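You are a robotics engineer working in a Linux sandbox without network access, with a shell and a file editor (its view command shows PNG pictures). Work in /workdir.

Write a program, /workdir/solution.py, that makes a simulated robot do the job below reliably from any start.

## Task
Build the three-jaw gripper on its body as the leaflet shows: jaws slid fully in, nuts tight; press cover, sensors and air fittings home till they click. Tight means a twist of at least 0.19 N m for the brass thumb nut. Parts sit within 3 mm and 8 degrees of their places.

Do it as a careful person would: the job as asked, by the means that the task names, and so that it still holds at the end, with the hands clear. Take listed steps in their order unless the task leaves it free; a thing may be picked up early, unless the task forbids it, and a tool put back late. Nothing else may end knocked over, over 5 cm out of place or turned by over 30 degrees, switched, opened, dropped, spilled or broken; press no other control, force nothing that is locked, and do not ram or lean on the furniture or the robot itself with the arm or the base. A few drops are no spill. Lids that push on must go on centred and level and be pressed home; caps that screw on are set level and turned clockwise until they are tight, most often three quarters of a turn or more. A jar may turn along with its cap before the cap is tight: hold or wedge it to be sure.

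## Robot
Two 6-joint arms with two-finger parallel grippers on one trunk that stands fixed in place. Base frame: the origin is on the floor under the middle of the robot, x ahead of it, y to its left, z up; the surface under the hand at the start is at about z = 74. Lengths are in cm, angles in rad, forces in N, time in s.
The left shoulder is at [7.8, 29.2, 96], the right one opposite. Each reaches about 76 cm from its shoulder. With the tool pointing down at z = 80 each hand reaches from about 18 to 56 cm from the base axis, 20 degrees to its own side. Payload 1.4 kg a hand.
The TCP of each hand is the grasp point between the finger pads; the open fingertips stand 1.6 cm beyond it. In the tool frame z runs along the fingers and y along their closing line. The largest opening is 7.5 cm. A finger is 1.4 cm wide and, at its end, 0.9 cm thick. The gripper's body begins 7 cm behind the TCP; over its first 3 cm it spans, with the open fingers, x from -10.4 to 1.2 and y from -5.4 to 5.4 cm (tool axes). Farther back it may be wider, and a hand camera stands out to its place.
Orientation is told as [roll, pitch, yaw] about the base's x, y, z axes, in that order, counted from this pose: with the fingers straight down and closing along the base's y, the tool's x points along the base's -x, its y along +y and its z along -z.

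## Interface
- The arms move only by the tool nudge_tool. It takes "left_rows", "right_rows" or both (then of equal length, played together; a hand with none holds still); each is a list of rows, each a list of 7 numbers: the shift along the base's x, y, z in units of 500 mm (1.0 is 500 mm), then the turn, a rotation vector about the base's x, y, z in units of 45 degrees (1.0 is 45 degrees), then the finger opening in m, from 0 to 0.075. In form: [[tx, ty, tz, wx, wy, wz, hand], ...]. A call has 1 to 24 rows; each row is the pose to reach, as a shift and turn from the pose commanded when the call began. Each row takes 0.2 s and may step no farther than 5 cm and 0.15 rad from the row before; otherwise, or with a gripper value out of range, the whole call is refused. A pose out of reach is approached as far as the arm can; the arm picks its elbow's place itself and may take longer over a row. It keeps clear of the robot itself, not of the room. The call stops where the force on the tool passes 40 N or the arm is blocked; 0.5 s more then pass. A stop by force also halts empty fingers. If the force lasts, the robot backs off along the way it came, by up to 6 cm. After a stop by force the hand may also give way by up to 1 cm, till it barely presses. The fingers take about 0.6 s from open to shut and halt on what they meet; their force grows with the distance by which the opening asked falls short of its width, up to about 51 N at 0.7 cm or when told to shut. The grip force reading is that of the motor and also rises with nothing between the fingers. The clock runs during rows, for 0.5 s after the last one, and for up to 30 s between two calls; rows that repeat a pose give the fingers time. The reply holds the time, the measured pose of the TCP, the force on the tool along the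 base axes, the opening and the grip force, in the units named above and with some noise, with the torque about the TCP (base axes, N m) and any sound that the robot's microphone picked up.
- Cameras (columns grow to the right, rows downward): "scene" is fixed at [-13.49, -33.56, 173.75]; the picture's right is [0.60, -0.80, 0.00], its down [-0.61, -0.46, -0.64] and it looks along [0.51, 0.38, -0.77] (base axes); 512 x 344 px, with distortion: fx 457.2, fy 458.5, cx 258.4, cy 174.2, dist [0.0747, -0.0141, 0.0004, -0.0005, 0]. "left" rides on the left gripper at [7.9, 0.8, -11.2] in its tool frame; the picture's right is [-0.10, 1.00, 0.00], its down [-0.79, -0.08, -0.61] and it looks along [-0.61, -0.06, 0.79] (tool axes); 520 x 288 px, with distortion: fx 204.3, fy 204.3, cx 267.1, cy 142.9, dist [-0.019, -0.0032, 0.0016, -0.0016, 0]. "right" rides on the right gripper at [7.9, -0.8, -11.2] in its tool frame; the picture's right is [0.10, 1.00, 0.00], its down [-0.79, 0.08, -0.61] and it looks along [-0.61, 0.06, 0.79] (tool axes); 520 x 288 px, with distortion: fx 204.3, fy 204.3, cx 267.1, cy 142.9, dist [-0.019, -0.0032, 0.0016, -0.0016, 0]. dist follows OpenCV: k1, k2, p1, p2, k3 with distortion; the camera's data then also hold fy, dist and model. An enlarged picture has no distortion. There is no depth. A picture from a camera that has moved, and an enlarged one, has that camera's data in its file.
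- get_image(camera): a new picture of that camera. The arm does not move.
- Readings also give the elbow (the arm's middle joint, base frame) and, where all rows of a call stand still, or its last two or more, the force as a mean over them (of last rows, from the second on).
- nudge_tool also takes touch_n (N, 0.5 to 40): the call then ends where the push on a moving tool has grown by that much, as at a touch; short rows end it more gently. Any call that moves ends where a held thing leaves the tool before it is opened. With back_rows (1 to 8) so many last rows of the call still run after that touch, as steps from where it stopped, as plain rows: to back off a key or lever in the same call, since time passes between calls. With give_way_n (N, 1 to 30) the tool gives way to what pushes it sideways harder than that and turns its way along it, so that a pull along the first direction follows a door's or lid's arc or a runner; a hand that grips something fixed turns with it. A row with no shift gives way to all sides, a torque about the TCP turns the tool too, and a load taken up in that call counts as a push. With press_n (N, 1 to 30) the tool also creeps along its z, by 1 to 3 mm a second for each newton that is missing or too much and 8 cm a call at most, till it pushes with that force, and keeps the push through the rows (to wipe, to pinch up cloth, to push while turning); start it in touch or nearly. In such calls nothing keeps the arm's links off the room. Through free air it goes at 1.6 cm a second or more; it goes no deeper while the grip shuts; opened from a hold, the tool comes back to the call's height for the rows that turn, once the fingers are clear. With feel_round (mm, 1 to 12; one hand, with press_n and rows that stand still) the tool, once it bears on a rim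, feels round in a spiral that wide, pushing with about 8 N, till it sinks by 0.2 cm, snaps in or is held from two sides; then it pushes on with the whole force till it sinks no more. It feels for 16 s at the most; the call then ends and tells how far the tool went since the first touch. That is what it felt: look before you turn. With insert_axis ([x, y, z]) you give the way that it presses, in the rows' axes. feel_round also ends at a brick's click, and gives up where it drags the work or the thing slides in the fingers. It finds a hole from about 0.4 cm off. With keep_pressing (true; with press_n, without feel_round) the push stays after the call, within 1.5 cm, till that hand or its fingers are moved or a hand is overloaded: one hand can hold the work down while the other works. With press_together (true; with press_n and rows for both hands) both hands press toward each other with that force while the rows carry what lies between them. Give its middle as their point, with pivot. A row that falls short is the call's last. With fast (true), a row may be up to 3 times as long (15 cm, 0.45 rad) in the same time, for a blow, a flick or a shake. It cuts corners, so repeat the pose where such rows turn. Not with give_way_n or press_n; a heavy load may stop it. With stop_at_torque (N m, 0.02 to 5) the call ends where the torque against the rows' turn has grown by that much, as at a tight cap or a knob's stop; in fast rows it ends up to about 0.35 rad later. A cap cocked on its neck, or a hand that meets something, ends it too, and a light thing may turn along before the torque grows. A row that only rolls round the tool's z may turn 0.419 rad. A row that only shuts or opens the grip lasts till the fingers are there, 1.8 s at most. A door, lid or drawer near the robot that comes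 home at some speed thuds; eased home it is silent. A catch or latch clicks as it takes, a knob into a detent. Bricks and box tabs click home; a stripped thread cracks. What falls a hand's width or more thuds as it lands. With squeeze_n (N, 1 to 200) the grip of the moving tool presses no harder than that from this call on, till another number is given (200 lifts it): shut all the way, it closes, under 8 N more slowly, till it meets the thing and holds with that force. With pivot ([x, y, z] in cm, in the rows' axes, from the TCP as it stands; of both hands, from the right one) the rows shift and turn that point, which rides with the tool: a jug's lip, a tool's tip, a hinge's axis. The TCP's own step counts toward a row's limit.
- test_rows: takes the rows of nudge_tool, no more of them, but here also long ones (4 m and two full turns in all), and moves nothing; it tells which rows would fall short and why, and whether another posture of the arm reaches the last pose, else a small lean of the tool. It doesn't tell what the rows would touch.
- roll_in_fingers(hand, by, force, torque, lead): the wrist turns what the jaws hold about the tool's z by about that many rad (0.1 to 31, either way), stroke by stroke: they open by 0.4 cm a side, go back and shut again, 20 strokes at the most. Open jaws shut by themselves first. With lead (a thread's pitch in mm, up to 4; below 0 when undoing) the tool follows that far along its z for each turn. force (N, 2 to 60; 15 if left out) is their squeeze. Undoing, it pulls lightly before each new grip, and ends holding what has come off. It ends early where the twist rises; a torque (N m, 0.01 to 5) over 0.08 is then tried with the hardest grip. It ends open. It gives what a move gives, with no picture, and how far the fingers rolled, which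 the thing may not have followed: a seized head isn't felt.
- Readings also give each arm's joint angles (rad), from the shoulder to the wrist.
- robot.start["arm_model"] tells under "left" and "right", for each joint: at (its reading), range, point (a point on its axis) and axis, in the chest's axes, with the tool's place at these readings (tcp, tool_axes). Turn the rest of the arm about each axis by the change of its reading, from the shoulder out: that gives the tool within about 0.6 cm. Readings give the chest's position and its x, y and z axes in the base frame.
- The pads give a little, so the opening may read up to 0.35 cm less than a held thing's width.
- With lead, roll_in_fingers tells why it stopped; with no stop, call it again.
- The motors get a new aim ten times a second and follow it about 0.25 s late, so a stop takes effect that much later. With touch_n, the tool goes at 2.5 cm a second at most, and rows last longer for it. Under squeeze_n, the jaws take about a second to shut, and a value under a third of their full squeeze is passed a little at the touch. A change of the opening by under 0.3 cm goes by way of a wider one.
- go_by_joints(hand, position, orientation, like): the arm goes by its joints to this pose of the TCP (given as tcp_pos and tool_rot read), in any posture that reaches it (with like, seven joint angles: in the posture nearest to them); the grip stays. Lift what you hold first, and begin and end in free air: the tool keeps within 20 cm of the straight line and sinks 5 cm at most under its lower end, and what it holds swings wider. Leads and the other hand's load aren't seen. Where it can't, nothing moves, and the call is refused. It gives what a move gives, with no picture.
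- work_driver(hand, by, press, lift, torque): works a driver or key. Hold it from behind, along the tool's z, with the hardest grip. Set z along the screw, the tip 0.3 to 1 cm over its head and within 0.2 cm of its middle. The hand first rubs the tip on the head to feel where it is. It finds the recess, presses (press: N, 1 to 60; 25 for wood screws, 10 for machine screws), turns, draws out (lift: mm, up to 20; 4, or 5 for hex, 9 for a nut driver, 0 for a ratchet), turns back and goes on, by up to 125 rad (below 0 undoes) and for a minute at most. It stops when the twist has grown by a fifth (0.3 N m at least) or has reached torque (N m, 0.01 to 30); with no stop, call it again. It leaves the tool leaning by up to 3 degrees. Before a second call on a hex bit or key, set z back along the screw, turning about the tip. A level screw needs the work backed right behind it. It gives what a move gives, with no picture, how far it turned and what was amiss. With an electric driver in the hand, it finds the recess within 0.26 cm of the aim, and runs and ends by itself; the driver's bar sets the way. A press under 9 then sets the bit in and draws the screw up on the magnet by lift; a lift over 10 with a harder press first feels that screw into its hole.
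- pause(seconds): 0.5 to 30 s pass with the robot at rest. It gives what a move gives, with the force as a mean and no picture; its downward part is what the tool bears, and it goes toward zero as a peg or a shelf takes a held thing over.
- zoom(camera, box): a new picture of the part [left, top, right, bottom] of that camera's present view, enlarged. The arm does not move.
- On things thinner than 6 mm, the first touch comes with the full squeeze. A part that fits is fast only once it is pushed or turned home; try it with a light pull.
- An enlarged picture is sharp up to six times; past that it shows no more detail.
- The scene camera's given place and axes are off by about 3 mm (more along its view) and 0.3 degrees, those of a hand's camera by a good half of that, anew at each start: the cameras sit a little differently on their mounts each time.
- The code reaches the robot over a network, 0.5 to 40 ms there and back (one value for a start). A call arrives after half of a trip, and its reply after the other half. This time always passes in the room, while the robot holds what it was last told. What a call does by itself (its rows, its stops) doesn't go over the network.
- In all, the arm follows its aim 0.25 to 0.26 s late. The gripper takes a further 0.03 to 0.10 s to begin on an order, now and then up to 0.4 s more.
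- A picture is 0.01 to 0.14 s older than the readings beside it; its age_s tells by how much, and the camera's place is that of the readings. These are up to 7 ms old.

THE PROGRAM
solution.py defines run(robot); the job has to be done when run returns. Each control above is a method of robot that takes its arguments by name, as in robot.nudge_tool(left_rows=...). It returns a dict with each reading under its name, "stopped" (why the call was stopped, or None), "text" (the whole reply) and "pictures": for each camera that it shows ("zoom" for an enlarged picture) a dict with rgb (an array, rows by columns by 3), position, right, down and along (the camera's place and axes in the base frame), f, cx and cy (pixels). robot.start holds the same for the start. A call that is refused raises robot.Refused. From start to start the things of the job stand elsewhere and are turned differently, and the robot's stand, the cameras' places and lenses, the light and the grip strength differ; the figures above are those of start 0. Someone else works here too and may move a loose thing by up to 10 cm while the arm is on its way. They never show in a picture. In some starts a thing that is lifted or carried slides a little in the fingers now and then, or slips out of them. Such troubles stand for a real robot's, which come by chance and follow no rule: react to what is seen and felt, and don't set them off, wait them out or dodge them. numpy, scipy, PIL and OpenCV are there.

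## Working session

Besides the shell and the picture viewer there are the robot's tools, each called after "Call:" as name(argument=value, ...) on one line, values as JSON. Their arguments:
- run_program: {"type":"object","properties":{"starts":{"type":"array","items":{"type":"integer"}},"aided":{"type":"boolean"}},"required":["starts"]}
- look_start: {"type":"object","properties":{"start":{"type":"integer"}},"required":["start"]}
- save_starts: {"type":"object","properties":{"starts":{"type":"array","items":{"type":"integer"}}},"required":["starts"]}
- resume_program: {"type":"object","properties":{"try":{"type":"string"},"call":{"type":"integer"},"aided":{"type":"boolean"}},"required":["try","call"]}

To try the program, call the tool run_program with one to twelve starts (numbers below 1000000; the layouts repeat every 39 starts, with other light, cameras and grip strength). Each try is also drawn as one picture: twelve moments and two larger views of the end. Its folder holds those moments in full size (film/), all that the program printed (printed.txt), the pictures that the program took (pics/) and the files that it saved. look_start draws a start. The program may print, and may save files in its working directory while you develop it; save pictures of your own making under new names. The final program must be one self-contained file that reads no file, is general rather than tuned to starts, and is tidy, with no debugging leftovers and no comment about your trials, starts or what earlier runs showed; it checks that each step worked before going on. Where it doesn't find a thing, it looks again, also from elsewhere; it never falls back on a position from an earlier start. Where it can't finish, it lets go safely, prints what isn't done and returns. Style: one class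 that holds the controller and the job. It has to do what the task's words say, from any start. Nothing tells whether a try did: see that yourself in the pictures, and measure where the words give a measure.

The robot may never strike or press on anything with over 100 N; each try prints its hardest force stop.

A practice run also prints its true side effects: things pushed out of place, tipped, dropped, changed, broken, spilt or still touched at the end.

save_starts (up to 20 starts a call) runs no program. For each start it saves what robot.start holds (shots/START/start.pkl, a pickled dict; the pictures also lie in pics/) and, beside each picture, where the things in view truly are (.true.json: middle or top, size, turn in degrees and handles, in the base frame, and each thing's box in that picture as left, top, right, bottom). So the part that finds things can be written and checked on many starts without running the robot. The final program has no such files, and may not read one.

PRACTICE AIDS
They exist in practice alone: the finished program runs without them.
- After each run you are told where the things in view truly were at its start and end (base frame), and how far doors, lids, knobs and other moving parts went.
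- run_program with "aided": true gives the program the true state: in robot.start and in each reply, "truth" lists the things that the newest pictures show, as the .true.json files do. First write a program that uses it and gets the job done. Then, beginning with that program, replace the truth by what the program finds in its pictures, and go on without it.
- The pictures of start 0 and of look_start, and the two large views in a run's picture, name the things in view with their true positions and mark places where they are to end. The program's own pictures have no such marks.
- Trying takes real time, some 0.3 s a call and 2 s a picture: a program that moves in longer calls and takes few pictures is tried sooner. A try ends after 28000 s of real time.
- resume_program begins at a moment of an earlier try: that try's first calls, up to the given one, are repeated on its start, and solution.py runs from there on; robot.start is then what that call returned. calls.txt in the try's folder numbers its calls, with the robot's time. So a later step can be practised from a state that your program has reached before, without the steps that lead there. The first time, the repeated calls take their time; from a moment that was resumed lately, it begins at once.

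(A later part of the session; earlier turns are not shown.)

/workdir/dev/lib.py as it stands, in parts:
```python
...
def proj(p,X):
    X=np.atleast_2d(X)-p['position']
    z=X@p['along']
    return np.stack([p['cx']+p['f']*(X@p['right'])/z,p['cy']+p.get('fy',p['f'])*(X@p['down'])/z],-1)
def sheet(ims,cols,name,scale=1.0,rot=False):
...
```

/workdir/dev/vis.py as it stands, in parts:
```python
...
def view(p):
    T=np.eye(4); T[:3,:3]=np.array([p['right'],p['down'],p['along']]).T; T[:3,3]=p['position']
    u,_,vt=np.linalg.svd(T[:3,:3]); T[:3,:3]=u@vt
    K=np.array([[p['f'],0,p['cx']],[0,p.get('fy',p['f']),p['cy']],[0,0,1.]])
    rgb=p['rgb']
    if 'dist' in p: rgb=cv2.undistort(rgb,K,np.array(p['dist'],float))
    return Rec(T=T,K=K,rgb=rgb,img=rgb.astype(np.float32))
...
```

View /workdir/tmp/m.png

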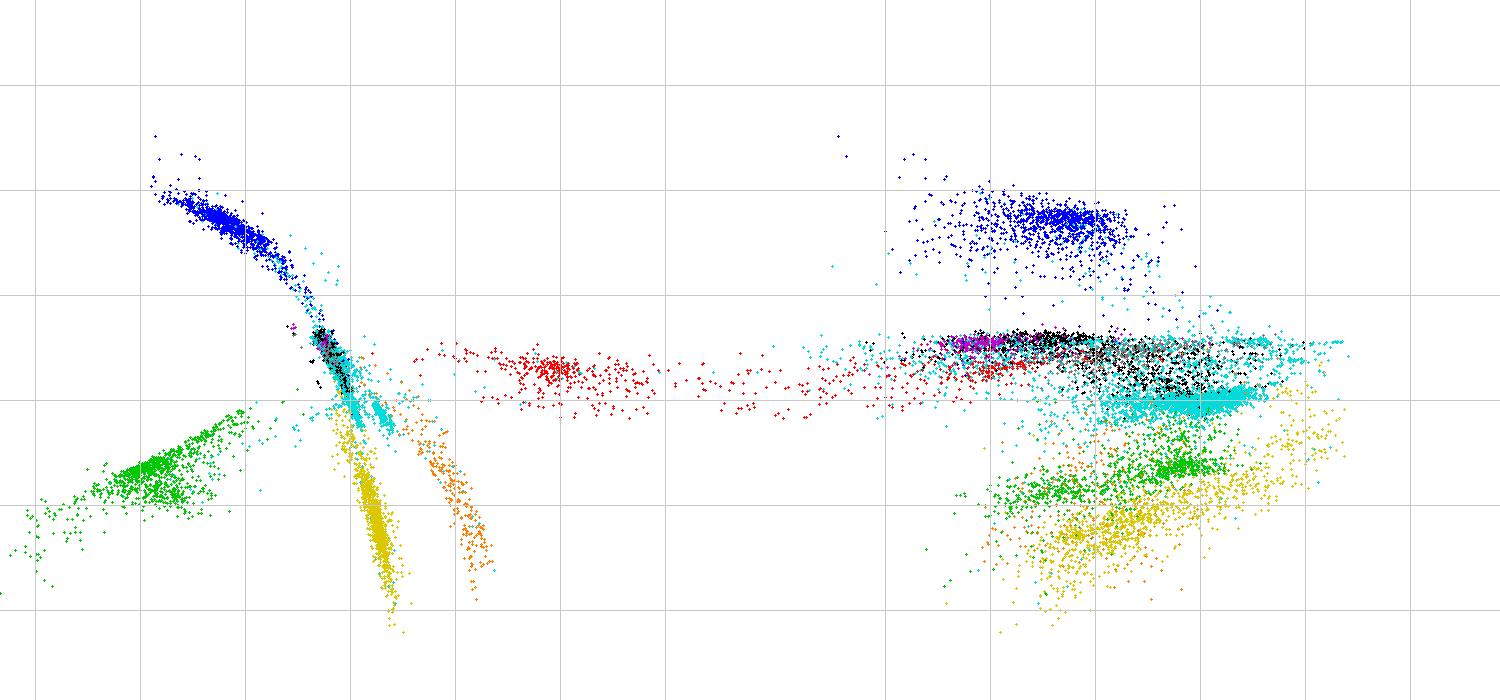

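```bash
cd /workdir; df -h . | tail -1; mkdir -p src; cat > src/a_geom.py <<'E'
"""Builds the three-jaw gripper of the leaflet. Lengths are in cm, angles in rad.

Every part is known by a small mesh. It is found by its colour and located by fitting the mesh's edges to a
picture. The arms' joint offsets are calibrated on the gripper's body, and each part is measured again in the
hand, together with its place, before it is put in.
"""
from functools import lru_cache
from types import SimpleNamespace as Rec

import cv2
import numpy as np
from scipy.optimize import least_squares
from scipy.spatial.transform import Rotation

TABLE = 74.0
HANDS = ("left", "right")
UP = np.array([0.0, 0.0, 1.0])
DOWN = np.diag([-1.0, 1.0, -1.0, 1.0])


# ---------------------------------------------------------------------------------------------------- poses

def pose(shift=(0, 0, 0), turn=(0, 0, 0)):
    """The pose, or stack of poses, with this shift and this rotation vector."""
    shift, turn = np.broadcast_arrays(np.asarray(shift, float), np.asarray(turn, float))
    T = np.zeros(shift.shape[:-1] + (4, 4))
    T[..., :3, :3] = Rotation.from_rotvec(turn.reshape(-1, 3).copy()).as_matrix().reshape(T[..., :3, :3].shape)
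    T[..., :3, 3], T[..., 3, 3] = shift, 1
    return T


def about(axis, angle):
    return pose(turn=np.asarray(angle, float)[..., None] * np.eye(3)[axis])


def lift(height):
    return pose(np.asarray(height, float)[..., None] * UP)


def apply(T, points):
    if np.ndim(points) == 1:
        return T[..., :3, :3] @ np.asarray(points, float) + T[..., :3, 3]
    return points @ np.swapaxes(T[..., :3, :3], -1, -2) + T[..., None, :3, 3]


def twist(T):
    return np.concatenate([T[..., :3, 3], Rotation.from_matrix(T[..., :3, :3]).as_rotvec()], -1)


def unit(v):
    return v / (np.linalg.norm(v, axis=-1, keepdims=True) + 1e-12)


def swing(a, b):
    """The shortest rotation vector that takes direction a to direction b."""
    return unit(np.cross(a, b)) * np.arctan2(np.linalg.norm(np.cross(a, b)), np.dot(a, b))


inv, norm = np.linalg.inv, np.linalg.norm


# ------------------------------------------------------------------------------------------------- the arms

ARM_BASE = {"left": np.array([6, 30, 96.02]), "right": np.array([6, -30, 96.02])}
SHOULDER, UPPER_ARM, FOREARM, WRIST, TCP = 2.0, 26.4, 25.224, 7.4, np.array([4.4, 0, 16.63])
JOINT_MIN = np.array([-2.5, -1.536, 0.06, -4.437, -1.536, -2.059])
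JOINT_MAX = np.array([2.5, 2.059, 2.81, -1.365, 1.536, 2.059])


def forward(hand, q):
    """The tool's pose for azimuth, shoulder, elbow, wrist pitch, wrist lean and roll."""
    azimuth, shoulder, elbow, wrist, lean, roll = np.moveaxis(q, -1, 0)
    links = ((UPPER_ARM, shoulder), (FOREARM, shoulder + elbow), (WRIST, shoulder + elbow + wrist + np.pi))
    out = SHOULDER + sum(length * np.sin(angle) for length, angle in links)
    up = sum(length * np.cos(angle) for length, angle in links)
    return (pose(ARM_BASE[hand]) @ about(2, azimuth) @ pose(np.stack([out, 0 * out, up], -1))
            @ about(1, shoulder + elbow + wrist) @ about(0, lean) @ about(2, roll) @ DOWN @ pose(TCP))


def backward(hand, X):
    """The joint angles for a pose of the tool, and by how much they stay inside their ranges."""
    centre = apply(X, -TCP) - ARM_BASE[hand]
    azimuth = np.arctan2(centre[..., 1], centre[..., 0])
    R = about(2, -azimuth) @ X @ DOWN
    pitch, lean = np.arctan2(R[..., 0, 2], R[..., 2, 2]), -np.arcsin(np.clip(R[..., 1, 2], -1, 1))
    roll = np.arctan2(R[..., 1, 0], R[..., 1, 1])
    out = np.hypot(centre[..., 0], centre[..., 1]) + WRIST * np.sin(pitch) - SHOULDER
    up = centre[..., 2] + WRIST * np.cos(pitch)
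    bend = (out ** 2 + up ** 2 - UPPER_ARM ** 2 - FOREARM ** 2) / (2 * UPPER_ARM * FOREARM)
    elbow = np.arccos(np.clip(bend, -1, 1))
    shoulder = np.arctan2(out, up) - np.arctan2(FOREARM * np.sin(elbow), UPPER_ARM + FOREARM * np.cos(elbow))
    q = np.stack([azimuth, shoulder, elbow, pitch - shoulder - elbow, lean, roll], -1)
    room = np.minimum(q - JOINT_MIN, JOINT_MAX - q) * (1, 1, 0.5, 1, 1, 1)
    return q, room.min(-1) - np.maximum(bend - 1, 0)


def jacobian(hand, q, point):
    """How a point that rides with the tool shifts, and how the tool turns, with each joint."""
    X, moved = forward(hand, q), forward(hand, q + 1e-5 * np.eye(6))
    return np.hstack([apply(moved, point) - apply(X, point), twist(moved @ inv(X))[:, 3:]]).T / 1e-5


# --------------------------------------------------------------------------------------------------- shapes
# A solid's hull is a list of upright boxes with rounded corners: middle, half sizes, corner radius.

def loft(rings, colour="grey", hull=(), tube=False):
    rings = np.asarray(rings, float)
    count, around = rings.shape[:2]
    i, j = np.meshgrid(np.arange(count if tube else count - 1), np.arange(around), indexing="ij")
    a, b, c, d = [(m % count * around + n % around).ravel()
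                  for m, n in ((i, j), (i, j + 1), (i + 1, j + 1), (i + 1, j))]
    faces = [np.c_[a, b, c], np.c_[a, c, d]]
    if not tube:
        k = np.arange(1, around - 1)
        faces += [np.c_[0 * k, k + 1, k], np.c_[0 * k, k, k + 1] + (count - 1) * around]
    points, faces = rings.reshape(-1, 3), np.vstack(faces)
    if np.linalg.det(points[faces]).sum() < 0:
        faces = faces[:, ::-1]
    return Rec(points=points, faces=faces, colour=colour, hull=list(hull))


def lathe(profile, colour="grey", at=(0, 0), sides=24, tube=False):
    angle = np.arange(sides) * 2 * np.pi / sides
    rings = [np.c_[at[0] + r * np.cos(angle), at[1] + r * np.sin(angle), 0 * angle + z] for r, z in profile]
    low, high = min(z for _, z in profile), max(z for _, z in profile)
    hull = [(*at, (z0 + z1) / 2, r0, r0, (z1 - z0) / 2 + 0.05, r0)
            for (r0, z0), (r1, z1) in zip(profile, profile[1:]) if r0 == r1 and z1 - z0 > 0.05 * (high - low) + 0.02]
    return loft(rings, colour, hull, tube)


def box(x0, x1, y0, y1, z0, z1, colour="grey", nose=None):
    outline = [(x0, y0), (x1, y0), (x1, y1), (x0, y1)]
    if nose:
        outline = [(x0, y0 + nose[1]), (x0 + nose[0], y0), *outline[1:3], (x0 + nose[0], y1), (x0, y1 - nose[1])]
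    hull = [((x0 + x1) / 2, (y0 + y1) / 2, (z0 + z1) / 2, (x1 - x0) / 2, (y1 - y0) / 2, (z1 - z0) / 2, 0)]
    return loft([[(x, y, z) for x, y in outline] for z in (z0, z1)], colour, hull)


def sector(inner, outer, gap, z0, z1, start):
    def arc(r, z):
        angle = start + np.linspace(np.arcsin(gap / r), 2 * np.pi / 3 - np.arcsin(gap / r), 12)
        return np.c_[r * np.cos(angle), r * np.sin(angle), 0 * angle + z]
    hull = [(0, 0, (z0 + z1) / 2, outer, outer, (z1 - z0) / 2, outer)] if start == 0 else []
    return loft(np.stack([arc(inner, z0), arc(outer, z0), arc(outer, z1), arc(inner, z1)], 1), hull=hull)


def placed(solids, T):
    return [Rec(points=apply(T, s.points), faces=s.faces, colour=s.colour, hull=[]) for s in solids]


def mesh(solids):
    """Solids joined into one shape, with the edges that can show in a picture."""
    first = np.cumsum([0] + [len(s.points) for s in solids])
    points = np.vstack([s.points for s in solids])
    faces = np.vstack([s.faces + k for s, k in zip(solids, first)])
    normals = unit(np.cross(points[faces[:, 1]] - points[faces[:, 0]], points[faces[:, 2]] - points[faces[:, 0]]))
    edges = np.sort(np.vstack([faces[:, [0, 1]], faces[:, [1, 2]], faces[:, [2, 0]]]), 1)
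    order = np.lexsort(edges.T)
    edges, sides = edges[order][::2], (order % len(faces)).reshape(-1, 2)
    bend = (normals[sides[:, 0]] * normals[sides[:, 1]]).sum(1)
    bent = bend < 0.99999
    return Rec(solids=solids, points=points, faces=faces, normals=normals, edges=edges[bent], sides=sides[bent],
               crease=bend[bent] < 0.9, colours=np.concatenate([[s.colour] * len(s.faces) for s in solids]),
               hull=np.array([h for s in solids for h in s.hull]).reshape(-1, 7),
               middle=(points.min(0) + points.max(0)) / 2, radius=norm(np.ptp(points, axis=0)) / 2)


def distance(points, things, near=3.0):
    """For each stack of points, how far it stays from the nearest of the things, up to `near`."""
    least = np.full(len(points), near)
    flat = points.reshape(-1, 3).astype(np.float32)
    owner = np.repeat(np.arange(len(points)), points.shape[1])
    for shape, T in things:
        local = apply(inv(T).astype(np.float32), flat)
        close = (np.abs(local - shape.middle) < np.ptp(shape.points, axis=0) / 2 + near).all(1)
        if close.any():
            d = np.abs(local[close, None] - shape.hull[:, :3]) - shape.hull[:, 3:6]
            side = d[..., :2] + shape.hull[:, 6:]
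            side = norm(np.maximum(side, 0), axis=2) + np.minimum(side.max(2), 0) - shape.hull[:, 6]
            gap = np.hypot(np.maximum(side, 0), np.maximum(d[..., 2], 0)) + np.minimum(np.maximum(side, d[..., 2]), 0)
            np.minimum.at(least, owner[close], gap.min(1))
    return least


# ------------------------------------------------------------------------------------------------- the hand
# A finger in sections along the tool's z: z, its two edges along x, its thickness.

FINGER = np.array([(1.53, -0.46, 0.60, 0.27), (0.51, -1.44, 0.59, 0.47), (-1.2, -2.58, 0.62, 0.75),
                   (-4.0, -4.47, 0.64, 1.9), (-6.8, -6.0, 1.4, 2.3)])
PAD = np.array([0.0, 0.0, 1.1])


@lru_cache(64)
def fingers(width, palm=True):
    y = width / 2
    solids = [loft([[(a, s * y, z), (b, s * y, z), (b, s * (y + t), z), (a, s * (y + 0.1), z)]
                    for z, a, b, t in FINGER]) for s in (-1, 1)]
    return mesh(solids + [box(-10.4, 1.4, -6.2, 6.2, -10, -6.6)] * palm)


@lru_cache(64)
def hand_points(width):
    """Points on the fingers, the gripper's body and the camera."""
    def grid(*ranges):
        return np.stack(np.meshgrid(*[np.linspace(*r) for r in ranges]), -1).reshape(-1, 3)
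    points = []
    for z in (1.53, 1.0, 0.5, -0.1, -0.8, -1.6, -2.5, -3.5, -4.6, -5.7):
        a, b, t = [np.interp(-z, -FINGER[:, 0], FINGER[:, k]) for k in (1, 2, 3)]
        for x in np.linspace(a, b + max(0, -0.1 * z), int((b - a) / 0.8) + 2):
            points += [(x, s * (width / 2 + d), z) for s in (-1, 1) for d in (0, t * np.interp(x, (a, b), (0.5, 1)))]
    body = grid((-10.4, 1.4, 8), (-5.6, 5.6, 8), (-7, -7, 1)), grid((-10.4, 1.4, 3), (-5.6, 5.6, 3), (-10, -18, 2))
    camera = apply(pose((7.9, 0, -11.2), (0, -0.66, 0)), grid((-2.4, 2.4, 4), (-3, 3, 4), (-2.6, 0.4, 2)))
    return np.vstack([points, *body, camera])


E
cat > src/b_parts.py <<'E'
# ------------------------------------------------------------------------------------------------ the parts
# The body's frame: the origin on the table under the bore, x away from the ports.

PLATE, BORE_FLOOR, LEDGE, BODY_TOP, PORT_TOP = 0.8, 1.4, 4.274, 5.64, 3.24
PORT_X, FITTING_PORTS, SENSOR_PORTS = -7.99, (-1.3, 1.3), (-3.9, 3.9)
SLOTS = np.arange(3) * 2 * np.pi / 3
STUD_RADIUS, STUD_TOP = 3.9, 5.9

BODY = mesh([box(-9.76, 6.55, -7.12, 7.12, 0, PLATE), box(-9.357, -5.847, -5.263, 5.263, PLATE, PORT_TOP),
             lathe([(5.78, PLATE), (5.78, LEDGE), (2.09, LEDGE), (2.09, BORE_FLOOR)], sides=48)]
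            + [sector(2.14, 4.99, gap, z0, z1, start) for start in SLOTS
               for gap, z0, z1 in ((1.133, LEDGE, 4.917), (0.747, 4.917, BODY_TOP))]
            + [lathe([(1.1, PORT_TOP), (1.1, PORT_TOP + 0.01), (0.506, PORT_TOP + 0.01), (0.506, PORT_TOP)],
                     "print", (PORT_X, y), tube=True) for y in FITTING_PORTS + SENSOR_PORTS])
RACK = mesh([box(4.6, 8.4, -34, -12.5, 0, 2.2)])
LEAFLET = mesh([loft([[(0, y, 0), (9, y, 27), (18, y, 0)] for y in (-21, 21)], "print",
                     [(9 + k / 2, 0, 1.5 * k + 1.5, 9 - k / 2, 21, 1.5 * k + 1.5, 0) for k in range(0, 9)])])
TRUNK = mesh([box(-30, 11, -36, 36, 40, 102)])


def kind(name, count, colour, solids, axial=True):
    return Rec(name=name, count=count, colour=colour, shape=mesh(solids), axial=axial)


RING = kind("ring", 1, "red", [
    lathe([(0.89, 0), (1.84, 0), (1.95, 0.11), (1.95, 1.09), (1.84, 1.2), (0.89, 1.2)], "red", sides=32, tube=True)])
PISTON = kind("piston", 1, "grey", [
    lathe([(1.8, 0), (2.0, 0.3), (2.0, 0.7), (1.32, 0.7), (1.32, 2.1), (0.59, 2.1), (0.59, 3.4)], sides=32)])
JAW = kind("jaw", 3, "grey", [
    box(-2.52, 1.24, -1.05, 1.05, 0, 0.6, nose=(0.27, 0.12)), box(-2.52, 1.24, -0.68, 0.68, 0.6, 1.26, nose=(0.2, 0.12)),
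    box(-1.33, 1.23, -0.68, 0.68, 1.26, 1.75), lathe([(0.29, 1.75), (0.29, 5.8), (0.2, STUD_TOP)], sides=16)], False)
COVER = kind("cover", 1, "grey", [
    lathe([(2.3, 0), (2.3, 1.04), (2.22, 1.12), (1.89, 1.12), (1.89, 1.32), (1.81, 1.4)], sides=40)])
BLOCK = kind("block", 3, "blue", [
    box(-1.21, 2.19, -1.1, 1.1, 0.18, 1.36, "blue"), box(1.34, 2.19, -1.1, 1.1, 1.36, 2.31, "blue"),
    box(-1.21, 2.19, -1.1, -0.75, 0, 0.18, "blue"), box(-1.21, 2.19, 0.75, 1.1, 0, 0.18, "blue"),
    lathe([(0.34, 1.36), (0.34, 1.365), (0.33, 1.365), (0.33, 1.36)], "blue", sides=16, tube=True)], False)
SLEEVE = kind("sleeve", 3, "green", [
    lathe([(0.33, 0), (0.93, 0), (1, 0.07), (1, 2.13), (0.93, 2.2), (0.41, 2.2), (0.33, 2.12)], "green", tube=True)])
NUT = kind("nut", 3, "brass", [
    lathe([(0.31, 0), (0.6, 0), (0.6, 0.41), (1.18, 0.41), (1.18, 1.4), (0.31, 1.4)], "brass", tube=True)])
FITTING = kind("fitting", 2, "blue", [
    lathe([(0.42, 0), (0.5, 0.08), (0.5, 1.3), (0.8, 1.3), (0.8, 2.12)]),
    lathe([(0.75, 2.12), (0.75, 3.9), (0.65, 4.0), (0.28, 4.0), (0.28, 3.5)], "blue")])
SENSOR = kind("sensor", 2, "orange", [
    lathe([(0.32, 0), (0.4, 0.08), (0.4, 1.28), (0.65, 1.28), (0.65, 2.1)]),
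    lathe([(0.69, 2.1), (0.69, 4.53), (0.61, 4.61)], "orange"), lathe([(0.4, 4.61), (0.4, 5.32), (0.32, 5.4)])])
KINDS = (RING, PISTON, JAW, COVER, BLOCK, SLEEVE, NUT, FITTING, SENSOR)


def resting(kind, *downs):
    """The part's poses on a level surface, with each of these directions of its own pointing down."""
    turns = [about(0, np.pi) if down[2] == 1 else pose(turn=swing(unit(np.array(down, float)), -UP)) for down in downs]
    return [lift(-apply(T, kind.shape.points)[:, 2].min()) @ T for T in turns]


for part, downs in ((RING, ()), (PISTON, ()), (JAW, ()), (COVER, ()), (BLOCK, ()), (SLEEVE, [(1, 0, 0)]), (NUT, ()),
                    (FITTING, [(1, 0, 0.025)]), (SENSOR, [(1, 0, 0)])):
    part.rests = resting(part, (0, 0, -1), *downs)


E
cat > src/c_vision.py <<'E'
# --------------------------------------------------------------------------------------------------- vision
# A view has a camera pose T, a matrix K and an image. Things are pairs of a shape and its pose in the room.

TINTS = {"red": (1.0, 0.15), "orange": (0.55, -0.5), "brass": (0.13, -0.55), "green": (-0.95, -0.35),
         "blue": (-0.55, 0.85)}


def make_view(picture):
    K = np.array([[picture["f"], 0, picture["cx"]], [0, picture.get("fy", picture["f"]), picture["cy"]], [0, 0, 1.0]])
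    rgb = np.ascontiguousarray(picture["rgb"])
    if "dist" in picture:
        maps = cv2.initUndistortRectifyMap(K, np.array(picture["dist"], float), None, K, rgb.shape[1::-1], cv2.CV_32F)
        rgb = cv2.remap(rgb, *maps, cv2.INTER_CUBIC, borderMode=cv2.BORDER_REPLICATE)
    axes = Rotation.from_matrix(np.array([picture["right"], picture["down"], picture["along"]]).T)
    return Rec(T=pose(picture["position"], axes.as_rotvec()), K=K, image=rgb.astype(np.float32),
               size=np.array(rgb.shape[1::-1]), covers=[])


def pixels(view, points):
    local = apply(inv(view.T), points)
    return local[..., :2] / np.maximum(local[..., 2:], 0.5) * view.K[(0, 1), (0, 1)] + view.K[:2, 2]


def inside(view, uv, margin=0):
    return ((uv >= margin) & (uv <= view.size - 1 - margin)).all(-1)


def ground(view, uv, height):
    """Where the ray through a pixel meets this height."""
    ray = view.T[:3, :3] @ np.linalg.solve(view.K, np.r_[uv, 1])
    return view.T[:3, 3] + ray * (height - view.T[2, 3]) / min(ray[2], -1e-3)


def facing(view, shape, T):
    eye = apply(inv(T), view.T[:3, 3])
    return (shape.normals * (eye - shape.points[shape.faces[:, 0]])).sum(1) > 0


def hidden(view, points, things):
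    """Which of the points lie behind one of the things."""
    camera = inv(view.T)
    local = apply(camera, points)
    out = np.zeros(len(points), bool)
    rays = unit(local)
    local = (local - 0.04 * rays).astype(np.float32)
    for shape, T in things:
        middle = apply(camera @ T, shape.middle)
        near = np.flatnonzero(norm(np.cross(rays, middle), axis=1) < shape.radius)
        if len(near):
            corners = apply(camera @ T, shape.points)[shape.faces[facing(view, shape, T)]]
            weights = inv(corners[np.abs(np.linalg.det(corners)) > 1e-7]).astype(np.float32)
            a, b, c = [local[near] @ weights[:, :, k].T for k in range(3)]
            out[near] |= ((a > 0) & (b > 0) & (c > 0) & (a + b + c > 1)).any(1)
    return out


def outline(view, shape, T, others=(), step=4.0, creases=True):
    """Points along the shape's edges that the view shows, with the edges' normals in the picture."""
    front = facing(view, shape, T)[shape.sides]
    edges = shape.edges[(front[:, 0] != front[:, 1]) | (shape.crease & front.all(1) & creases)]
    edges = edges[(apply(inv(view.T) @ T, shape.points)[edges, 2] > 1).all(1)]
    along = np.diff(pixels(view, apply(T, shape.points))[edges], axis=1)[:, 0]
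    lengths = np.minimum(norm(along, axis=1), 1500)
    marks = np.arange(step / 2, lengths.sum(), step)
    k = np.searchsorted(np.cumsum(lengths), marks)
    rest = ((np.cumsum(lengths)[k] - marks) / lengths[k])[:, None]
    points = shape.points[edges[k, 0]] * rest + shape.points[edges[k, 1]] * (1 - rest)
    shown = inside(view, pixels(view, apply(T, points)), 3)
    shown[shown] = ~hidden(view, apply(T, points[shown]), [(shape, T), *view.covers, *others])
    return points[shown], unit(along[k[shown]])[:, ::-1] * (-1, 1)


def nearest_edges(view, uv, normals, reach):
    """How far along each normal the picture has an edge, and how clear that is."""
    steps = np.arange(-reach - 1, reach + 1.01, 0.5)
    profile = 0
    for aside in (-1.5, 0, 1.5):
        at = ((uv + aside * normals[:, ::-1] * (1, -1))[:, None] + steps[:, None] * normals[:, None]).astype(np.float32)
        profile = profile + cv2.remap(view.image, at[..., 0], at[..., 1], cv2.INTER_CUBIC,
                                      borderMode=cv2.BORDER_REPLICATE) / 3
    slope = norm(profile[:, 2:] - profile[:, :-2], axis=2)
    steps, before, peak, after = steps[2:-2], slope[:, :-2], slope[:, 1:-1], slope[:, 2:]
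    score = ((peak >= before) & (peak > after)) * peak / (peak + 25) * np.exp(-0.5 * (steps / (0.6 * reach)) ** 2)
    best = np.arange(len(uv)), score.argmax(1)
    before, peak, after, found = before[best], peak[best], after[best], score[best] > 0
    offset = steps[best[1]] + 0.25 * (before - after) / np.minimum(before - 2 * peak + after, -1e-6)
    return offset * found, peak ** 2 / (peak ** 2 + 10 ** 2) * found


def track(view, shape, T, sigma, others=(), reaches=(8, 5, 3, 2), step=4.0, prior=None, creases=True):
    """Fits the shape's edges to the picture. Sigma tells how far it may shift and turn from the prior pose.

    Returns the pose and the share of its edges that the picture bears out."""
    prior, stiffness = T if prior is None else prior, np.diag(np.array(sigma, float) ** -2)
    focal, support = view.K[(0, 1), (0, 1)], 0.0
    for reach in reaches:
        points, normals = outline(view, shape, T, others, step, creases)
        if len(points) < 10:
            return T, 0.0
        uv = pixels(view, apply(T, points))
        offset, clear = nearest_edges(view, uv, normals, reach)
        aim, scale = uv + offset[:, None] * normals, max(0.3 * reach, 0.5)
        for _ in range(4):
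            to_camera = inv(view.T) @ T
            uv = pixels(view, apply(T, points))
            miss = ((aim - uv) * normals).sum(1)
            slope = np.c_[normals * focal, -(normals * (uv - view.K[:2, 2])).sum(1)] / apply(to_camera, points)[:, 2:]
            slope = slope @ to_camera[:3, :3]
            J = np.c_[slope, np.cross(points, slope)]
            weighted = J.T * clear / (1 + (miss / scale) ** 2) ** 2 / (4 * scale ** 2)
            change = np.linalg.solve(weighted @ J + stiffness, weighted @ miss - stiffness @ twist(inv(prior) @ T))
            T = T @ pose(change[:3], change[3:])
        support = float((clear * (np.abs(miss) < 1)).mean())
    return T, support


def edge_maps(view, shrink):
    """The edge strength of the shrunk picture for eight directions of the normal."""
    image = cv2.resize(view.image, None, fx=1 / shrink, fy=1 / shrink, interpolation=cv2.INTER_AREA)
    image = cv2.GaussianBlur(image, (0, 0), 0.7)
    gx, gy = [cv2.Sobel(image, cv2.CV_32F, *order, scale=0.25) for order in ((1, 0), (0, 1))]
    xx, xy, yy = (gx * gx).sum(2), (gx * gy).sum(2), (gy * gy).sum(2)
    strength, angle = (xx + yy) / (xx + yy + 15 ** 2), np.arctan2(2 * xy, xx - yy) / 2
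    return np.array([strength * np.cos(angle - k * np.pi / 8) ** 8 for k in range(8)], np.float32)


def direction_bins(normals):
    return np.round(np.arctan2(normals[:, 1], normals[:, 0]) / (np.pi / 8)).astype(int) % 8


def shifted(view, T, point, shift):
    """The pose moved square to the view, so that a point of it moves by this many pixels."""
    local = apply(inv(view.T) @ T, point)
    return pose(view.T[:3, :2] @ (shift * local[2] / view.K[(0, 1), (0, 1)])) @ T


def slide(view, shape, guesses, reach, others=(), shrink=2, keep=3):
    """The guessed poses that match the picture best once they are slid over it, best first."""
    margin = int(reach / shrink)
    maps = np.pad(edge_maps(view, shrink), ((0, 0), (margin, margin + 1), (margin, margin + 1)), constant_values=0.08)
    found = []
    for T in guesses:
        points, normals = outline(view, shape, T, others, 2.5 * shrink)
        if len(points) >= 10:
            x, y = np.round((pixels(view, apply(T, points)) + 0.5) / shrink - 0.5).astype(int).T
            match = sum(maps[k, j:j + 2 * margin + 1, i:i + 2 * margin + 1]
                        for k, i, j in zip(direction_bins(normals), x, y)) / (len(points) + 10)
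            _, best, _, at = cv2.minMaxLoc(match)
            found.append((best, shifted(view, T, points.mean(0), (np.array(at) - margin) * shrink)))
    return [T for _, T in sorted(found, key=lambda f: -f[0])[:keep]]


def sweep(view, shape, xs, ys, yaws, others=(), keep=4):
    """The upright poses on the table at which the shape's edges match the picture best."""
    maps, found = edge_maps(view, 2), []
    for x in np.array_split(xs, 2):
        for y in np.array_split(ys, 3):
            places = np.stack(np.meshgrid(x, y, [TABLE]), -1).reshape(-1, 3)
            for yaw in yaws:
                points, normals = outline(view, shape, pose(places.mean(0), yaw * UP), others, 4)
                if len(points) >= 30:
                    some = slice(None, None, len(points) // 150 + 1)
                    uv = pixels(view, places[:, None] + apply(about(2, yaw), points[some]))
                    i, j = np.moveaxis(np.clip(uv // 2, 0, view.size // 2 - 1).astype(int), -1, 0)
                    match = np.where(inside(view, uv), maps[direction_bins(normals[some]), j, i], 0.1).mean(1)
                    found.append((match.max(), pose(places[match.argmax()], yaw * UP)))
    return [T for _, T in sorted(found, key=lambda f: -f[0])[:keep]]


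def paint(view, things, colours=None, corner=(0, 0), size=None, shrink=1.0):
    """A mask of the things' faces, or of those in these colours, for the picture or a shrunk part of it."""
    mask = np.zeros((view.size if size is None else size)[::-1], np.uint8)
    for shape, T in things:
        uv = np.clip((pixels(view, apply(T, shape.points)) - corner + 0.5) / shrink - 0.5, -4000, 4000)
        shown = facing(view, shape, T) & (True if colours is None else np.isin(shape.colours, colours))
        for triangle in np.round(uv[shape.faces[shown]] * 8).astype(np.int32):
            cv2.fillConvexPoly(mask, triangle, 1, shift=3)
    return mask


def grown(mask, by):
    return cv2.dilate(mask, cv2.getStructuringElement(cv2.MORPH_ELLIPSE, (2 * int(by) + 1,) * 2))


def tones(view):
    """Red and blue against green, and the brightness, all as logarithms."""
    red, green, blue = np.moveaxis(np.log(np.maximum(cv2.GaussianBlur(view.image, (0, 0), 0.7), 0) + 8), -1, 0)
    return np.stack([red - green, blue - green, green], -1)


def colour_maps(view, table):
    """For each colour, how much each pixel looks like it beside the table's tone."""
    tone = tones(view) - table
    maps = {}
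    for name, tint in TINTS.items():
        share = tone[..., :2] @ tint / np.dot(tint, tint)
        aside = np.abs(tone[..., :2] @ unit(np.array(tint))[::-1] * 0 + np.cross(np.r_[unit(np.array(tint)), 0], tone * (1, 1, 0))[..., 2])
        maps[name] = np.clip(share / 0.25 - 1.1, 0, 1) * np.clip(2 - aside / (0.03 + 0.17 * np.abs(share) * norm(tint)), 0, 1)
    cool = tone[..., 1] - 0.3 * tone[..., 0]
    maps["grey"] = np.clip(cool / 0.08 - 1, 0, 1) * np.clip(4 - cool / 0.14, 0, 1) * np.clip(3 - np.abs(tone[..., 0] + 0.08) / 0.07, 0, 1)
    return {name: m.astype(np.float32) for name, m in maps.items()}


E
cat > dev/build.py <<'E'
import glob
def build():
    s=''.join(open(f).read() for f in sorted(glob.glob('/workdir/src/*.py'))); open('/workdir/dev/sol.py','w').write(s); return s
if __name__=='__main__': print(len(build().splitlines()),'lines')
E
cat > dev/dbg.py <<'E'
import sys,pickle,glob,time,os; sys.path.insert(0,'/workdir/dev')
from sol import *
from lib import sheet
np.set_printoptions(precision=3,suppress=True,linewidth=190)
def draw(v,things,scale=2,others=(),gamma=.7,col=(255,0,255)):
    im=cv2.resize((255*(v.image.clip(0,255)/255)**gamma).astype(np.uint8),None,fx=scale,fy=scale,interpolation=cv2.INTER_CUBIC)
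    for i,(m,T) in enumerate(things):
        for u in pixels(v,apply(T,outline(v,m,T,[*others,*things[:i],*things[i+1:]],3.0/scale)[0])):
            x,y=np.round((u+.5)*scale-.5).astype(int); im[y,x]=col; im[y,min(x+1,im.shape[1]-1)]=(255,255,0)
    return im
def start(n): return pickle.load(open(f'/workdir/shots/{n}/start.pkl','rb'))
E
python3 dev/build.py; cat > dev/t1.py <<'E'
from dbg import *
import lib
e=[]
for n in range(0,39,4):
    st=start(n)
    for h in HANDS:
        X=pose(st[h+'_tcp_pos'],Rotation.from_euler('xyz',st[h+'_tool_rot']).as_rotvec())@DOWN; q,m=backward(h,X); e.append(np.abs(forward(h,q)-X).max())
    print(q,m,st['right_joint angles'])
print(max(e))
ims=[];B=pickle.load(open('tmp/bodies.pkl','rb'))
for n in (0,2,5,12,13,20,24,30,36):
    v=make_view(start(n)['pictures']['scene']); b=pose((*B[n][:2],74)); t=time.time()
    c=sweep(v,LEAFLET,np.arange(12,32,.5)+b[0,3],np.arange(-16,16,.5)+b[1,3],np.radians(np.arange(-21,22,3)))
    T,s=max([track(v,LEAFLET,T,(2,2,.01,.001,.001,.1)) for T in c],key=lambda r:r[1]); print(n,s,twist(inv(b)@T),time.time()-t)
    ims.append(draw(v,[(LEAFLET,T),(RACK,b)],1))
sheet(ims,3,'tmp/m.png')
E
python3 dev/t1.py | tail -12
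```

```text
/dev/vda        252G  1.7G   80G   2% /
479 lines
[ 0.053 -0.063  1.656 -1.6    0.009 -0.053] 0.235359672157047 [0.052, -0.063, 0.0, 1.895, 1.302, 1.562, 0.052]
[ 0.185  0.117  1.274 -1.394  0.008 -0.185] 0.02909835848237563 [0.185, 0.115, 0.0, 1.515, 1.506, 1.564, 0.185]
1.4210854715202004e-14
0 0.6380124092102051 [22.666  4.385  0.     0.     0.    -0.173] 1.592616319656372
2 0.5094093084335327 [24.173  5.826 -0.     0.     0.    -0.009] 1.195967435836792
5 0.5793952345848083 [22.183  4.198 -0.    -0.    -0.     0.029] 1.0018010139465332
12 0.6795956492424011 [22.486 -3.891 -0.     0.     0.    -0.031] 1.1861944198608398
13 0.5940523147583008 [19.272 -3.884  0.    -0.     0.     0.097] 1.1617801189422607
20 0.662379264831543 [22.776 10.499  0.     0.     0.    -0.002] 1.4091928005218506
24 0.6128194332122803 [23.683  9.101  0.    -0.     0.     0.013] 1.6432321071624756
30 0.6932839751243591 [24.602  5.099 -0.    -0.    -0.     0.175] 1.8353691101074219
36 0.6573629379272461 [ 22.882 -12.489   0.      0.      0.      0.165] 1.9238450527191162
```

View /workdir/tmp/m.png

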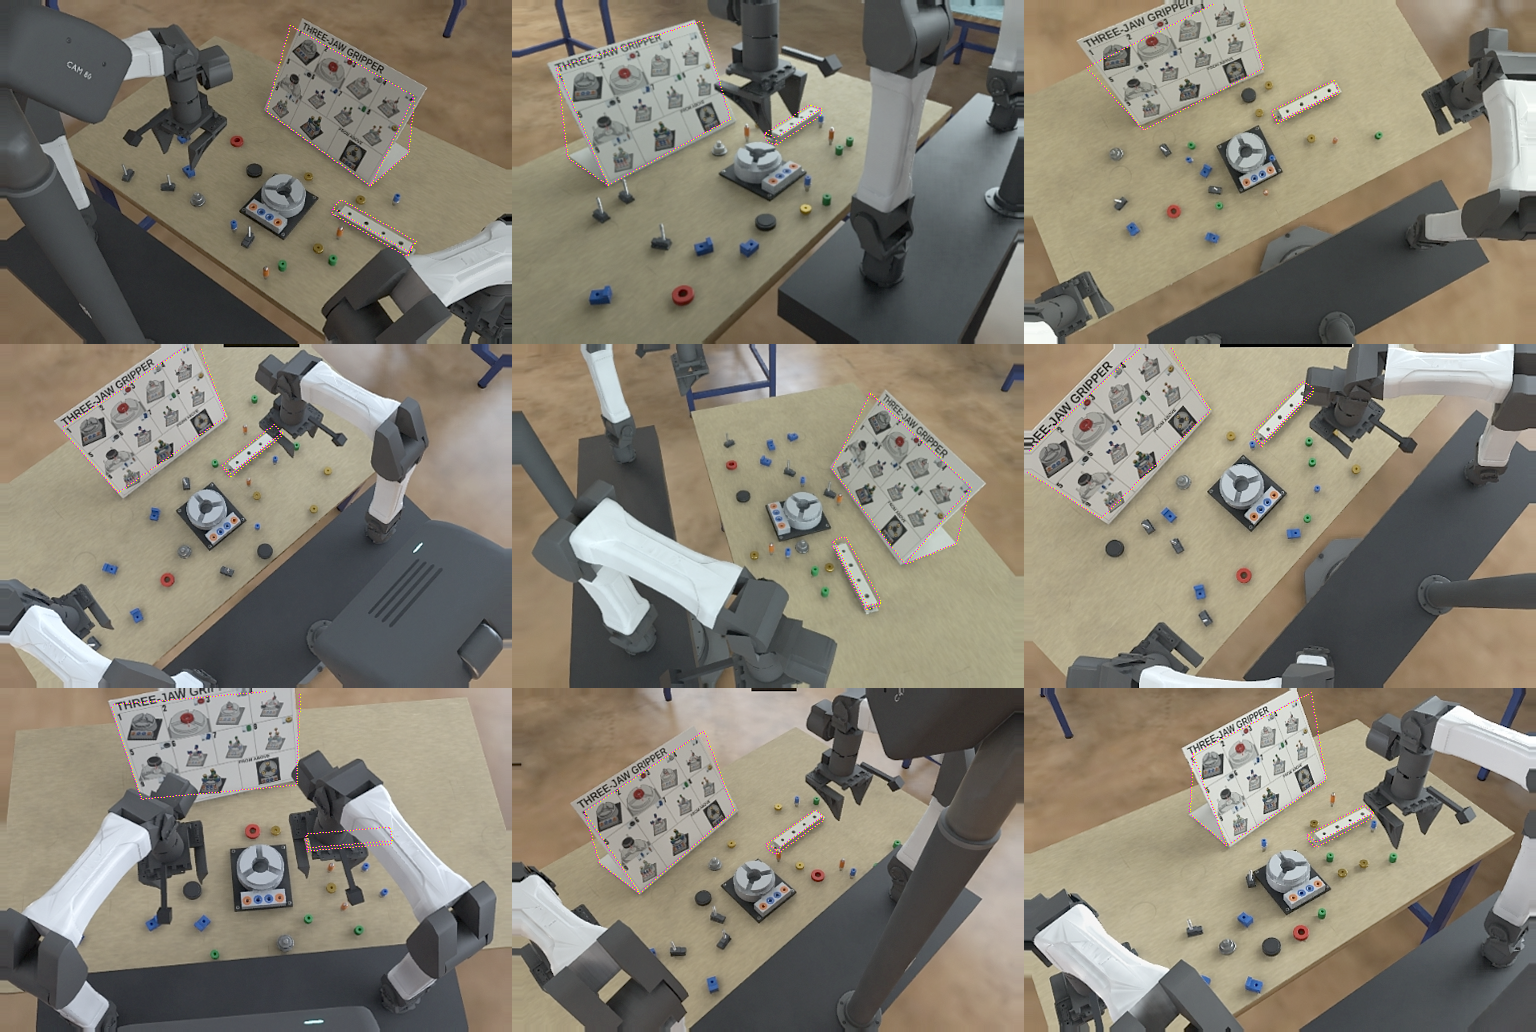

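```bash
cd /workdir; cat > dev/t1.py <<'E'
from dbg import *
from scipy.optimize import minimize
B=pickle.load(open('tmp/bodies.pkl','rb'))
def leaf(w,h,t,b): return mesh([loft([[(0,y,0),(t,y,h),(b,y,0)] for y in(-w,w)])])
# corners clicked in two views each
def ray(v,uv): return v.T[:3,3],unit(v.T[:3,:3]@np.linalg.solve(v.K,np.r_[uv,1]))
V={n:make_view(start(n)['pictures']['scene']) for n in(0,2,5,12,13,20,30,36)}
obs={0:[(265,111),(370,186),(302,17),(428,88),(None),(411,151)],2:[(610-512,185),(734-512,123),(548-512,57),(697-512,20),(568-512,157),None],13:[(832-512,470-344),(903-512,565-344),(883-512,390-344),(986-512,484-344),None,(959-512,543-344)],30:[(642-512,892-688),(737-512,812-688),(570-512,804-688),(703-512,730-688),(596-512,862-688),None]}
def res(x):
    w,h,t,b=x[:4]; P=np.array([(0,w,0),(0,-w,0),(t,w,h),(t,-w,h),(b,w,0),(b,-w,0)]); r=[]
    for i,(n,o) in enumerate(obs.items()):
        T=pose((*x[4+3*i:6+3*i],74),(0,0,x[6+3*i])); uv=pixels(V[n],apply(T,P)); r+=[uv[k]-u for k,u in enumerate(o) if u]
    return np.ravel(r)
r=least_squares(res,np.r_[21,27,9,18,[70,5,0]*4]); print(r.x[:4],np.abs(r.fun).max())
def tri(l):
    A=np.zeros((3,3));b=np.zeros(3)
    for n,uv in l: o,d=ray(V[n],uv); M=np.eye(3)-np.outer(d,d); A+=M; b+=M@o
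    return np.linalg.solve(A,b)
print('front right corner',tri([(5,(1447-1024,180)),(2,(950-512,106)),(20,(1477-1024,409-344))]))
for z in(87,89,91): print(z,ground(V[2],(779-512,290),z),ground(V[5],(1487-1024,261),z),ground(V[13],(577-512,437-344),z),ground(V[13],(657-512,426-344),z))
E
python3 dev/t1.py
cat > src/d_detect.py <<'E'
def table_tone(view, things):
    """The commonest tone where the view shows the table in front of the robot, or None."""
    places = np.stack(np.meshgrid(np.arange(22, 62, 0.5), np.arange(-50, 50, 0.5), [TABLE]), -1).reshape(-1, 3)
    uv = np.round(pixels(view, places)).astype(int)
    i, j = uv[inside(view, uv) & (apply(inv(view.T), places)[:, 2] > 1)].T
    free = grown(paint(view, [*view.covers, *things]), 4)[j, i] == 0
    samples = tones(view)[j[free], i[free]]
    samples = samples[samples[:, 1] - samples[:, 0] < -0.08]
    return np.median(samples, 0) if len(samples) > 60 else None


def colour_match(view, likeness, known, kind, T, reach):
    """Slides the part over the picture to where its colour fills it and ends at its rim."""
    middle = apply(T, kind.shape.middle)
    per_cm = view.K[0, 0] / apply(inv(view.T), middle)[2]
    shrink = max(1.0, per_cm / 8)
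    rim, margin = max(2, int(0.35 * per_cm / shrink)), int(reach * per_cm / shrink)
    uv = pixels(view, apply(T, kind.shape.points))
    corner, size = uv.min(0) - (rim + 1) * shrink, (np.ptp(uv, axis=0) / shrink).astype(int) + 2 * rim + 3
    body = paint(view, [(kind.shape, T)], [kind.colour], corner, size, shrink)
    around = grown(body, rim) - body
    warp = np.c_[np.eye(2) * shrink, corner + (0.5 - margin) * shrink - 0.5]
    seen, alike = [cv2.warpAffine(m, warp, tuple(size + 2 * margin), flags=cv2.INTER_LINEAR | cv2.WARP_INVERSE_MAP)
                   for m in (known, likeness * known)]
    shown, filled, spilt = [cv2.matchTemplate(m, t.astype(np.float32), cv2.TM_CCORR)
                            for m, t in ((seen, body), (alike, body), (alike, around))]
    match = (filled - 0.3 * (shown - filled)) / (shown + spilt + 0.3 * (body.sum() - shown) + 1)
    _, best, _, at = cv2.minMaxLoc(match)
    return best, shifted(view, T, kind.shape.middle, (np.array(at) - margin) * shrink)


def rest_guesses(kind):
    for number, rest in enumerate(kind.rests):
        level = kind.axial and abs(rest[2, 2]) > 0.99
        for yaw in [0.0] if level else np.arange(0, 2 * np.pi, np.pi / 9):
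            yield number, about(2, yaw) @ rest


def identify(view, maps, known, colour, uv, reach, floor, things, slack):
    """The part of this colour that best explains the picture round a pixel, as a record, or None."""
    guesses = []
    for kind in (k for k in KINDS if k.colour == colour):
        coloured = kind.shape.points[kind.shape.faces[kind.shape.colours == colour]].reshape(-1, 3)
        centre = np.median(coloured, 0) if kind is JAW else (coloured.min(0) + coloured.max(0)) / 2
        matches = []
        for number, T in rest_guesses(kind):
            middle = apply(T, centre)
            T = pose(ground(view, uv, floor(ground(view, uv, TABLE + PLATE + middle[2])) + middle[2]) - middle) @ T
            matches.append((*colour_match(view, maps[colour], known, kind, T, reach), kind, number))
        guesses += sorted(matches, key=lambda m: -m[0])[:4]
    best, top = None, max(g[0] for g in guesses)
    for match, T, kind, number in guesses:
        if match < max(0.25, top - 0.2):
            continue
        rest, eye, middle = kind.rests[number], view.T[:3, 3], apply(T, kind.shape.middle)
        height = apply(rest, kind.shape.middle)[2]
        height += floor(ground(view, pixels(view, middle), TABLE + PLATE + height))
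        T = pose((middle - eye) * (height - middle[2]) / (middle[2] - eye[2])) @ T
        sigma = np.abs(np.r_[rest[:3, :3].T @ (1, 1, slack), rest[:3, :3].T @ (slack / 20, slack / 20, 0.3)])
        far = max(3, int(0.35 * view.K[0, 0] / norm(middle - eye)))
        T, support = track(view, kind.shape, T, sigma, things, (far, (far + 2) // 2, 2, 2), max(1.5, far / 3))
        score = support * colour_match(view, maps[colour], known, kind, T, 0)[0]
        if best is None or score > best.score:
            best = Rec(kind=kind, T=T, rest=number, score=score)
    return best


def detect(view, table, things, floor, colours=("red", "orange", "brass", "green", "blue", "grey"), slack=0.15):
    """All loose parts that the view shows. Floor gives the height of what a part stands on at a place."""
    maps, found = colour_maps(view, table), []
    for colour in colours:
        masking = [(shape, T) for shape, T in things if colour == "grey" or {colour, "print"} & set(shape.colours)]
        blocked = paint(view, masking, None if colour == "grey" else [colour, "print"]) | paint(view, view.covers)
        known = 1 - grown(blocked, 1 + view.K[0, 0] / 250).astype(np.float32)
        if colour == "grey":
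            known *= 1 - grown(paint(view, [(f.kind.shape, f.T) for f in found]), 2)
        for _ in range(2):
            blobs = cv2.morphologyEx((maps[colour] * known > 0.5).astype(np.uint8), cv2.MORPH_OPEN, np.ones((2, 2)))
            _, labels, boxes, centres = cv2.connectedComponentsWithStats(blobs)
            before = len(found)
            for label in range(1, len(boxes)):
                place = ground(view, centres[label], TABLE + 1)
                per_cm = view.K[0, 0] / apply(inv(view.T), place)[2]
                area, span = boxes[label, 4] / per_cm ** 2, boxes[label, 2:4].max() / per_cm
                if not (per_cm > 3 and 1.0 + (colour == "grey") < area < 45 and span < 14 and 14 < place[0] < 85):
                    continue
                part = identify(view, maps, known, colour, centres[label], 0.3 * span, floor, things, slack)
                if part and part.score > 0.25:
                    found.append(part)
                    known *= 1 - grown(paint(view, [(part.kind.shape, part.T)]), 1 + 0.2 * per_cm)
                else:
                    known[labels == label] = 0
            if len(found) == before:
                break
    return found


E
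python3 - <<'E'
s=open('/workdir/src/c_vision.py').read()
s=s.replace("""        aside = np.abs(tone[..., :2] @ unit(np.array(tint))[::-1] * 0 + np.cross(np.r_[unit(np.array(tint)), 0], tone * (1, 1, 0))[..., 2])
        maps[name] = np.clip(share / 0.25 - 1.1, 0, 1) * np.clip(2 - aside / (0.03 + 0.17 * np.abs(share) * norm(tint)), 0, 1)
""","""        aside = np.abs(tone[..., :2] @ (tint[1], -tint[0])) / np.dot(tint, tint) / (0.04 + 0.2 * np.abs(share))
        maps[name] = np.clip(share / 0.25 - 1.1, 0, 1) * np.clip(2 - aside, 0, 1)
""")
s=s.replace("""    maps["grey"] = np.clip(cool / 0.08 - 1, 0, 1) * np.clip(4 - cool / 0.14, 0, 1) * np.clip(3 - np.abs(tone[..., 0] + 0.08) / 0.07, 0, 1)
""","""    maps["grey"] = (np.clip(cool / 0.08 - 1, 0, 1) * np.clip(4 - cool / 0.14, 0, 1)
                    * np.clip(3 - np.abs(tone[..., 0] + 0.08) / 0.07, 0, 1))
""")
open('/workdir/src/c_vision.py','w').write(s)
E
```

```text
[21.035 27.287 13.535 19.384] 4.135639010353771
front right corner [ 17.797 -45.551  80.61 ]
87 [15.218 44.287 87.   ] [ -7.526 -42.432  87.   ] [-6.996 42.949 87.   ] [18.125 41.13  87.   ]
89 [14.203 45.604 89.   ] [ -6.919 -41.545  89.   ] [-6.162 40.    89.   ] [18.281 38.229 89.   ]
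91 [13.187 46.921 91.   ] [ -6.311 -40.659  91.   ] [-5.327 37.05  91.   ] [18.436 35.329 91.   ]
```

```bash
cd /workdir; python3 - <<'E'
s=open('/workdir/src/b_parts.py').read()
s=s.replace("""LEAFLET = mesh([loft([[(0, y, 0), (9, y, 27), (18, y, 0)] for y in (-21, 21)], "print",
                     [(9 + k / 2, 0, 1.5 * k + 1.5, 9 - k / 2, 21, 1.5 * k + 1.5, 0) for k in range(0, 9)])])
TRUNK = mesh([box(-30, 11, -36, 36, 40, 102)])
""","""LEAFLET = mesh([loft([[(0, y, 0), (13.5, y, 27.3), (19.4, y, 0)] for y in (-21, 21)], "print",
                     [(9.7 + z / 4, 0, z / 2 + 0.7, 9.7 - z / 4, 21, z / 2 + 0.7, 0) for z in range(0, 28, 2)])])
STAND = mesh([box(-10, 18, -46, 46, 72, 81), box(-10, 7, -6, 6, 81, 130)]
             + [lathe([(5, 81), (5, 102)], at=base[:2]) for base in ARM_BASE.values()])
""")
open('/workdir/src/b_parts.py','w').write(s)
E
python3 dev/build.py; cat > dev/t2.py <<'E'
from dbg import *
V=[make_view(start(n)['pictures']['scene']) for n in range(39)]; M=[edge_maps(v,1) for v in V]
def line(a,b):
    sc=[]
    for v,m in zip(V,M):
        uv=pixels(v,np.linspace(a,b,60)); d=unit(uv[-1]-uv[0]); k=direction_bins(np.array([[-d[1],d[0]]]))[0]; ok=inside(v,uv,1); i,j=np.round(uv[ok]).astype(int).T; sc+=list(m[k,j,i])
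    return np.mean(sc)
r=sorted([(line((x,-40,z),(x,40,z)),x,z) for x in np.arange(14,21,.5) for z in np.arange(72,88,.5)])[::-1][:4]; print(np.array(r))
z=r[0][2]
print(np.array(sorted([(line((-8,y,z),(16,y,z)),y) for y in np.r_[-52:-38:.5,38:52:.5]])[::-1][:5]))
E
python3 dev/t2.py
cat > dev/t1.py <<'E'
from dbg import *
import json
B=pickle.load(open('tmp/bodies.pkl','rb')); ims=[]
names={'red':'ring','steel':'piston','dark':'jaw','blue':'block','green':'sleeve','black':'cover','brass':'nut','orange':'sensor'}
for n in eval(sys.argv[1]):
    v=make_view(start(n)['pictures']['scene']); b=pose((*B[n][:2],74)); t=time.time()
    c=sweep(v,LEAFLET,np.arange(14,30,.7)+b[0,3],np.arange(-16,16,.7)+b[1,3],np.radians(np.arange(-15,16,3)))
    T,s=max([track(v,LEAFLET,T,(2,2,.01,.001,.001,.1)) for T in c],key=lambda r:r[1]); t1=time.time()
    th=[(BODY,b),(RACK,b),(LEAFLET,T),(STAND,np.eye(4))]
    F=detect(v,table_tone(v,th),th,lambda p:74); tr=json.load(open(glob.glob(f'shots/{n}/pics/*scene.true.json')[0]))
    out=[]; used=set()
    for x in tr:
        k=names[x['name'].split()[0]]; d=[norm(apply(f.T,f.kind.shape.middle)[:2]-x['centre'][:2]) if f.kind.name==k else 99 for f in F]; i=np.argmin(d)
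        if d[i]>2: out.append('MISS '+k)
        else:
            used.add(i)
            if not F[i].kind.axial:
                e=(np.degrees(twist(F[i].T)[5])-x['yaw']+180)%360-180
                if abs(e)>15: out.append(f'{k} yaw {e:.0f}')
    print(n,'leaf %.2f'%s,twist(inv(b)@T)[[0,1,5]],'t %.1f %.1f'%(t1-t,time.time()-t1),'min %.2f'%min(F[i].score for i in used),out,[(f.kind.name,f.rest,round(f.score,2)) for i,f in enumerate(F) if i not in used])
    ims.append(draw(v,[(f.kind.shape,f.T) for f in F]+th[2:],1))
sheet(ims[:6],3,'tmp/m.png')
E
python3 dev/t1.py "(0,2,5,12,13,20,7,30,35,36,38)"
```

```text
578 lines
[[ 0.454 16.5   85.5  ]
 [ 0.435 16.5   85.   ]
 [ 0.431 16.5   86.   ]
 [ 0.405 16.5   84.5  ]]
[[  0.281  43.   ]
 [  0.229  42.5  ]
 [  0.227  43.5  ]
 [  0.216 -43.5  ]
 [  0.21  -45.   ]]Traceback (most recent call last):
  File "/workdir/dev/t1.py", line 13, in <module>
    k=names[x['name'].split()[0]]; d=[norm(apply(f.T,f.kind.shape.middle)[:2]-x['centre'][:2]) if f.kind.name==k else 99 for f in F]; i=np.argmin(d)
            ~^^^^^^^^
TypeError: string indices must be integers, not 'str'
```

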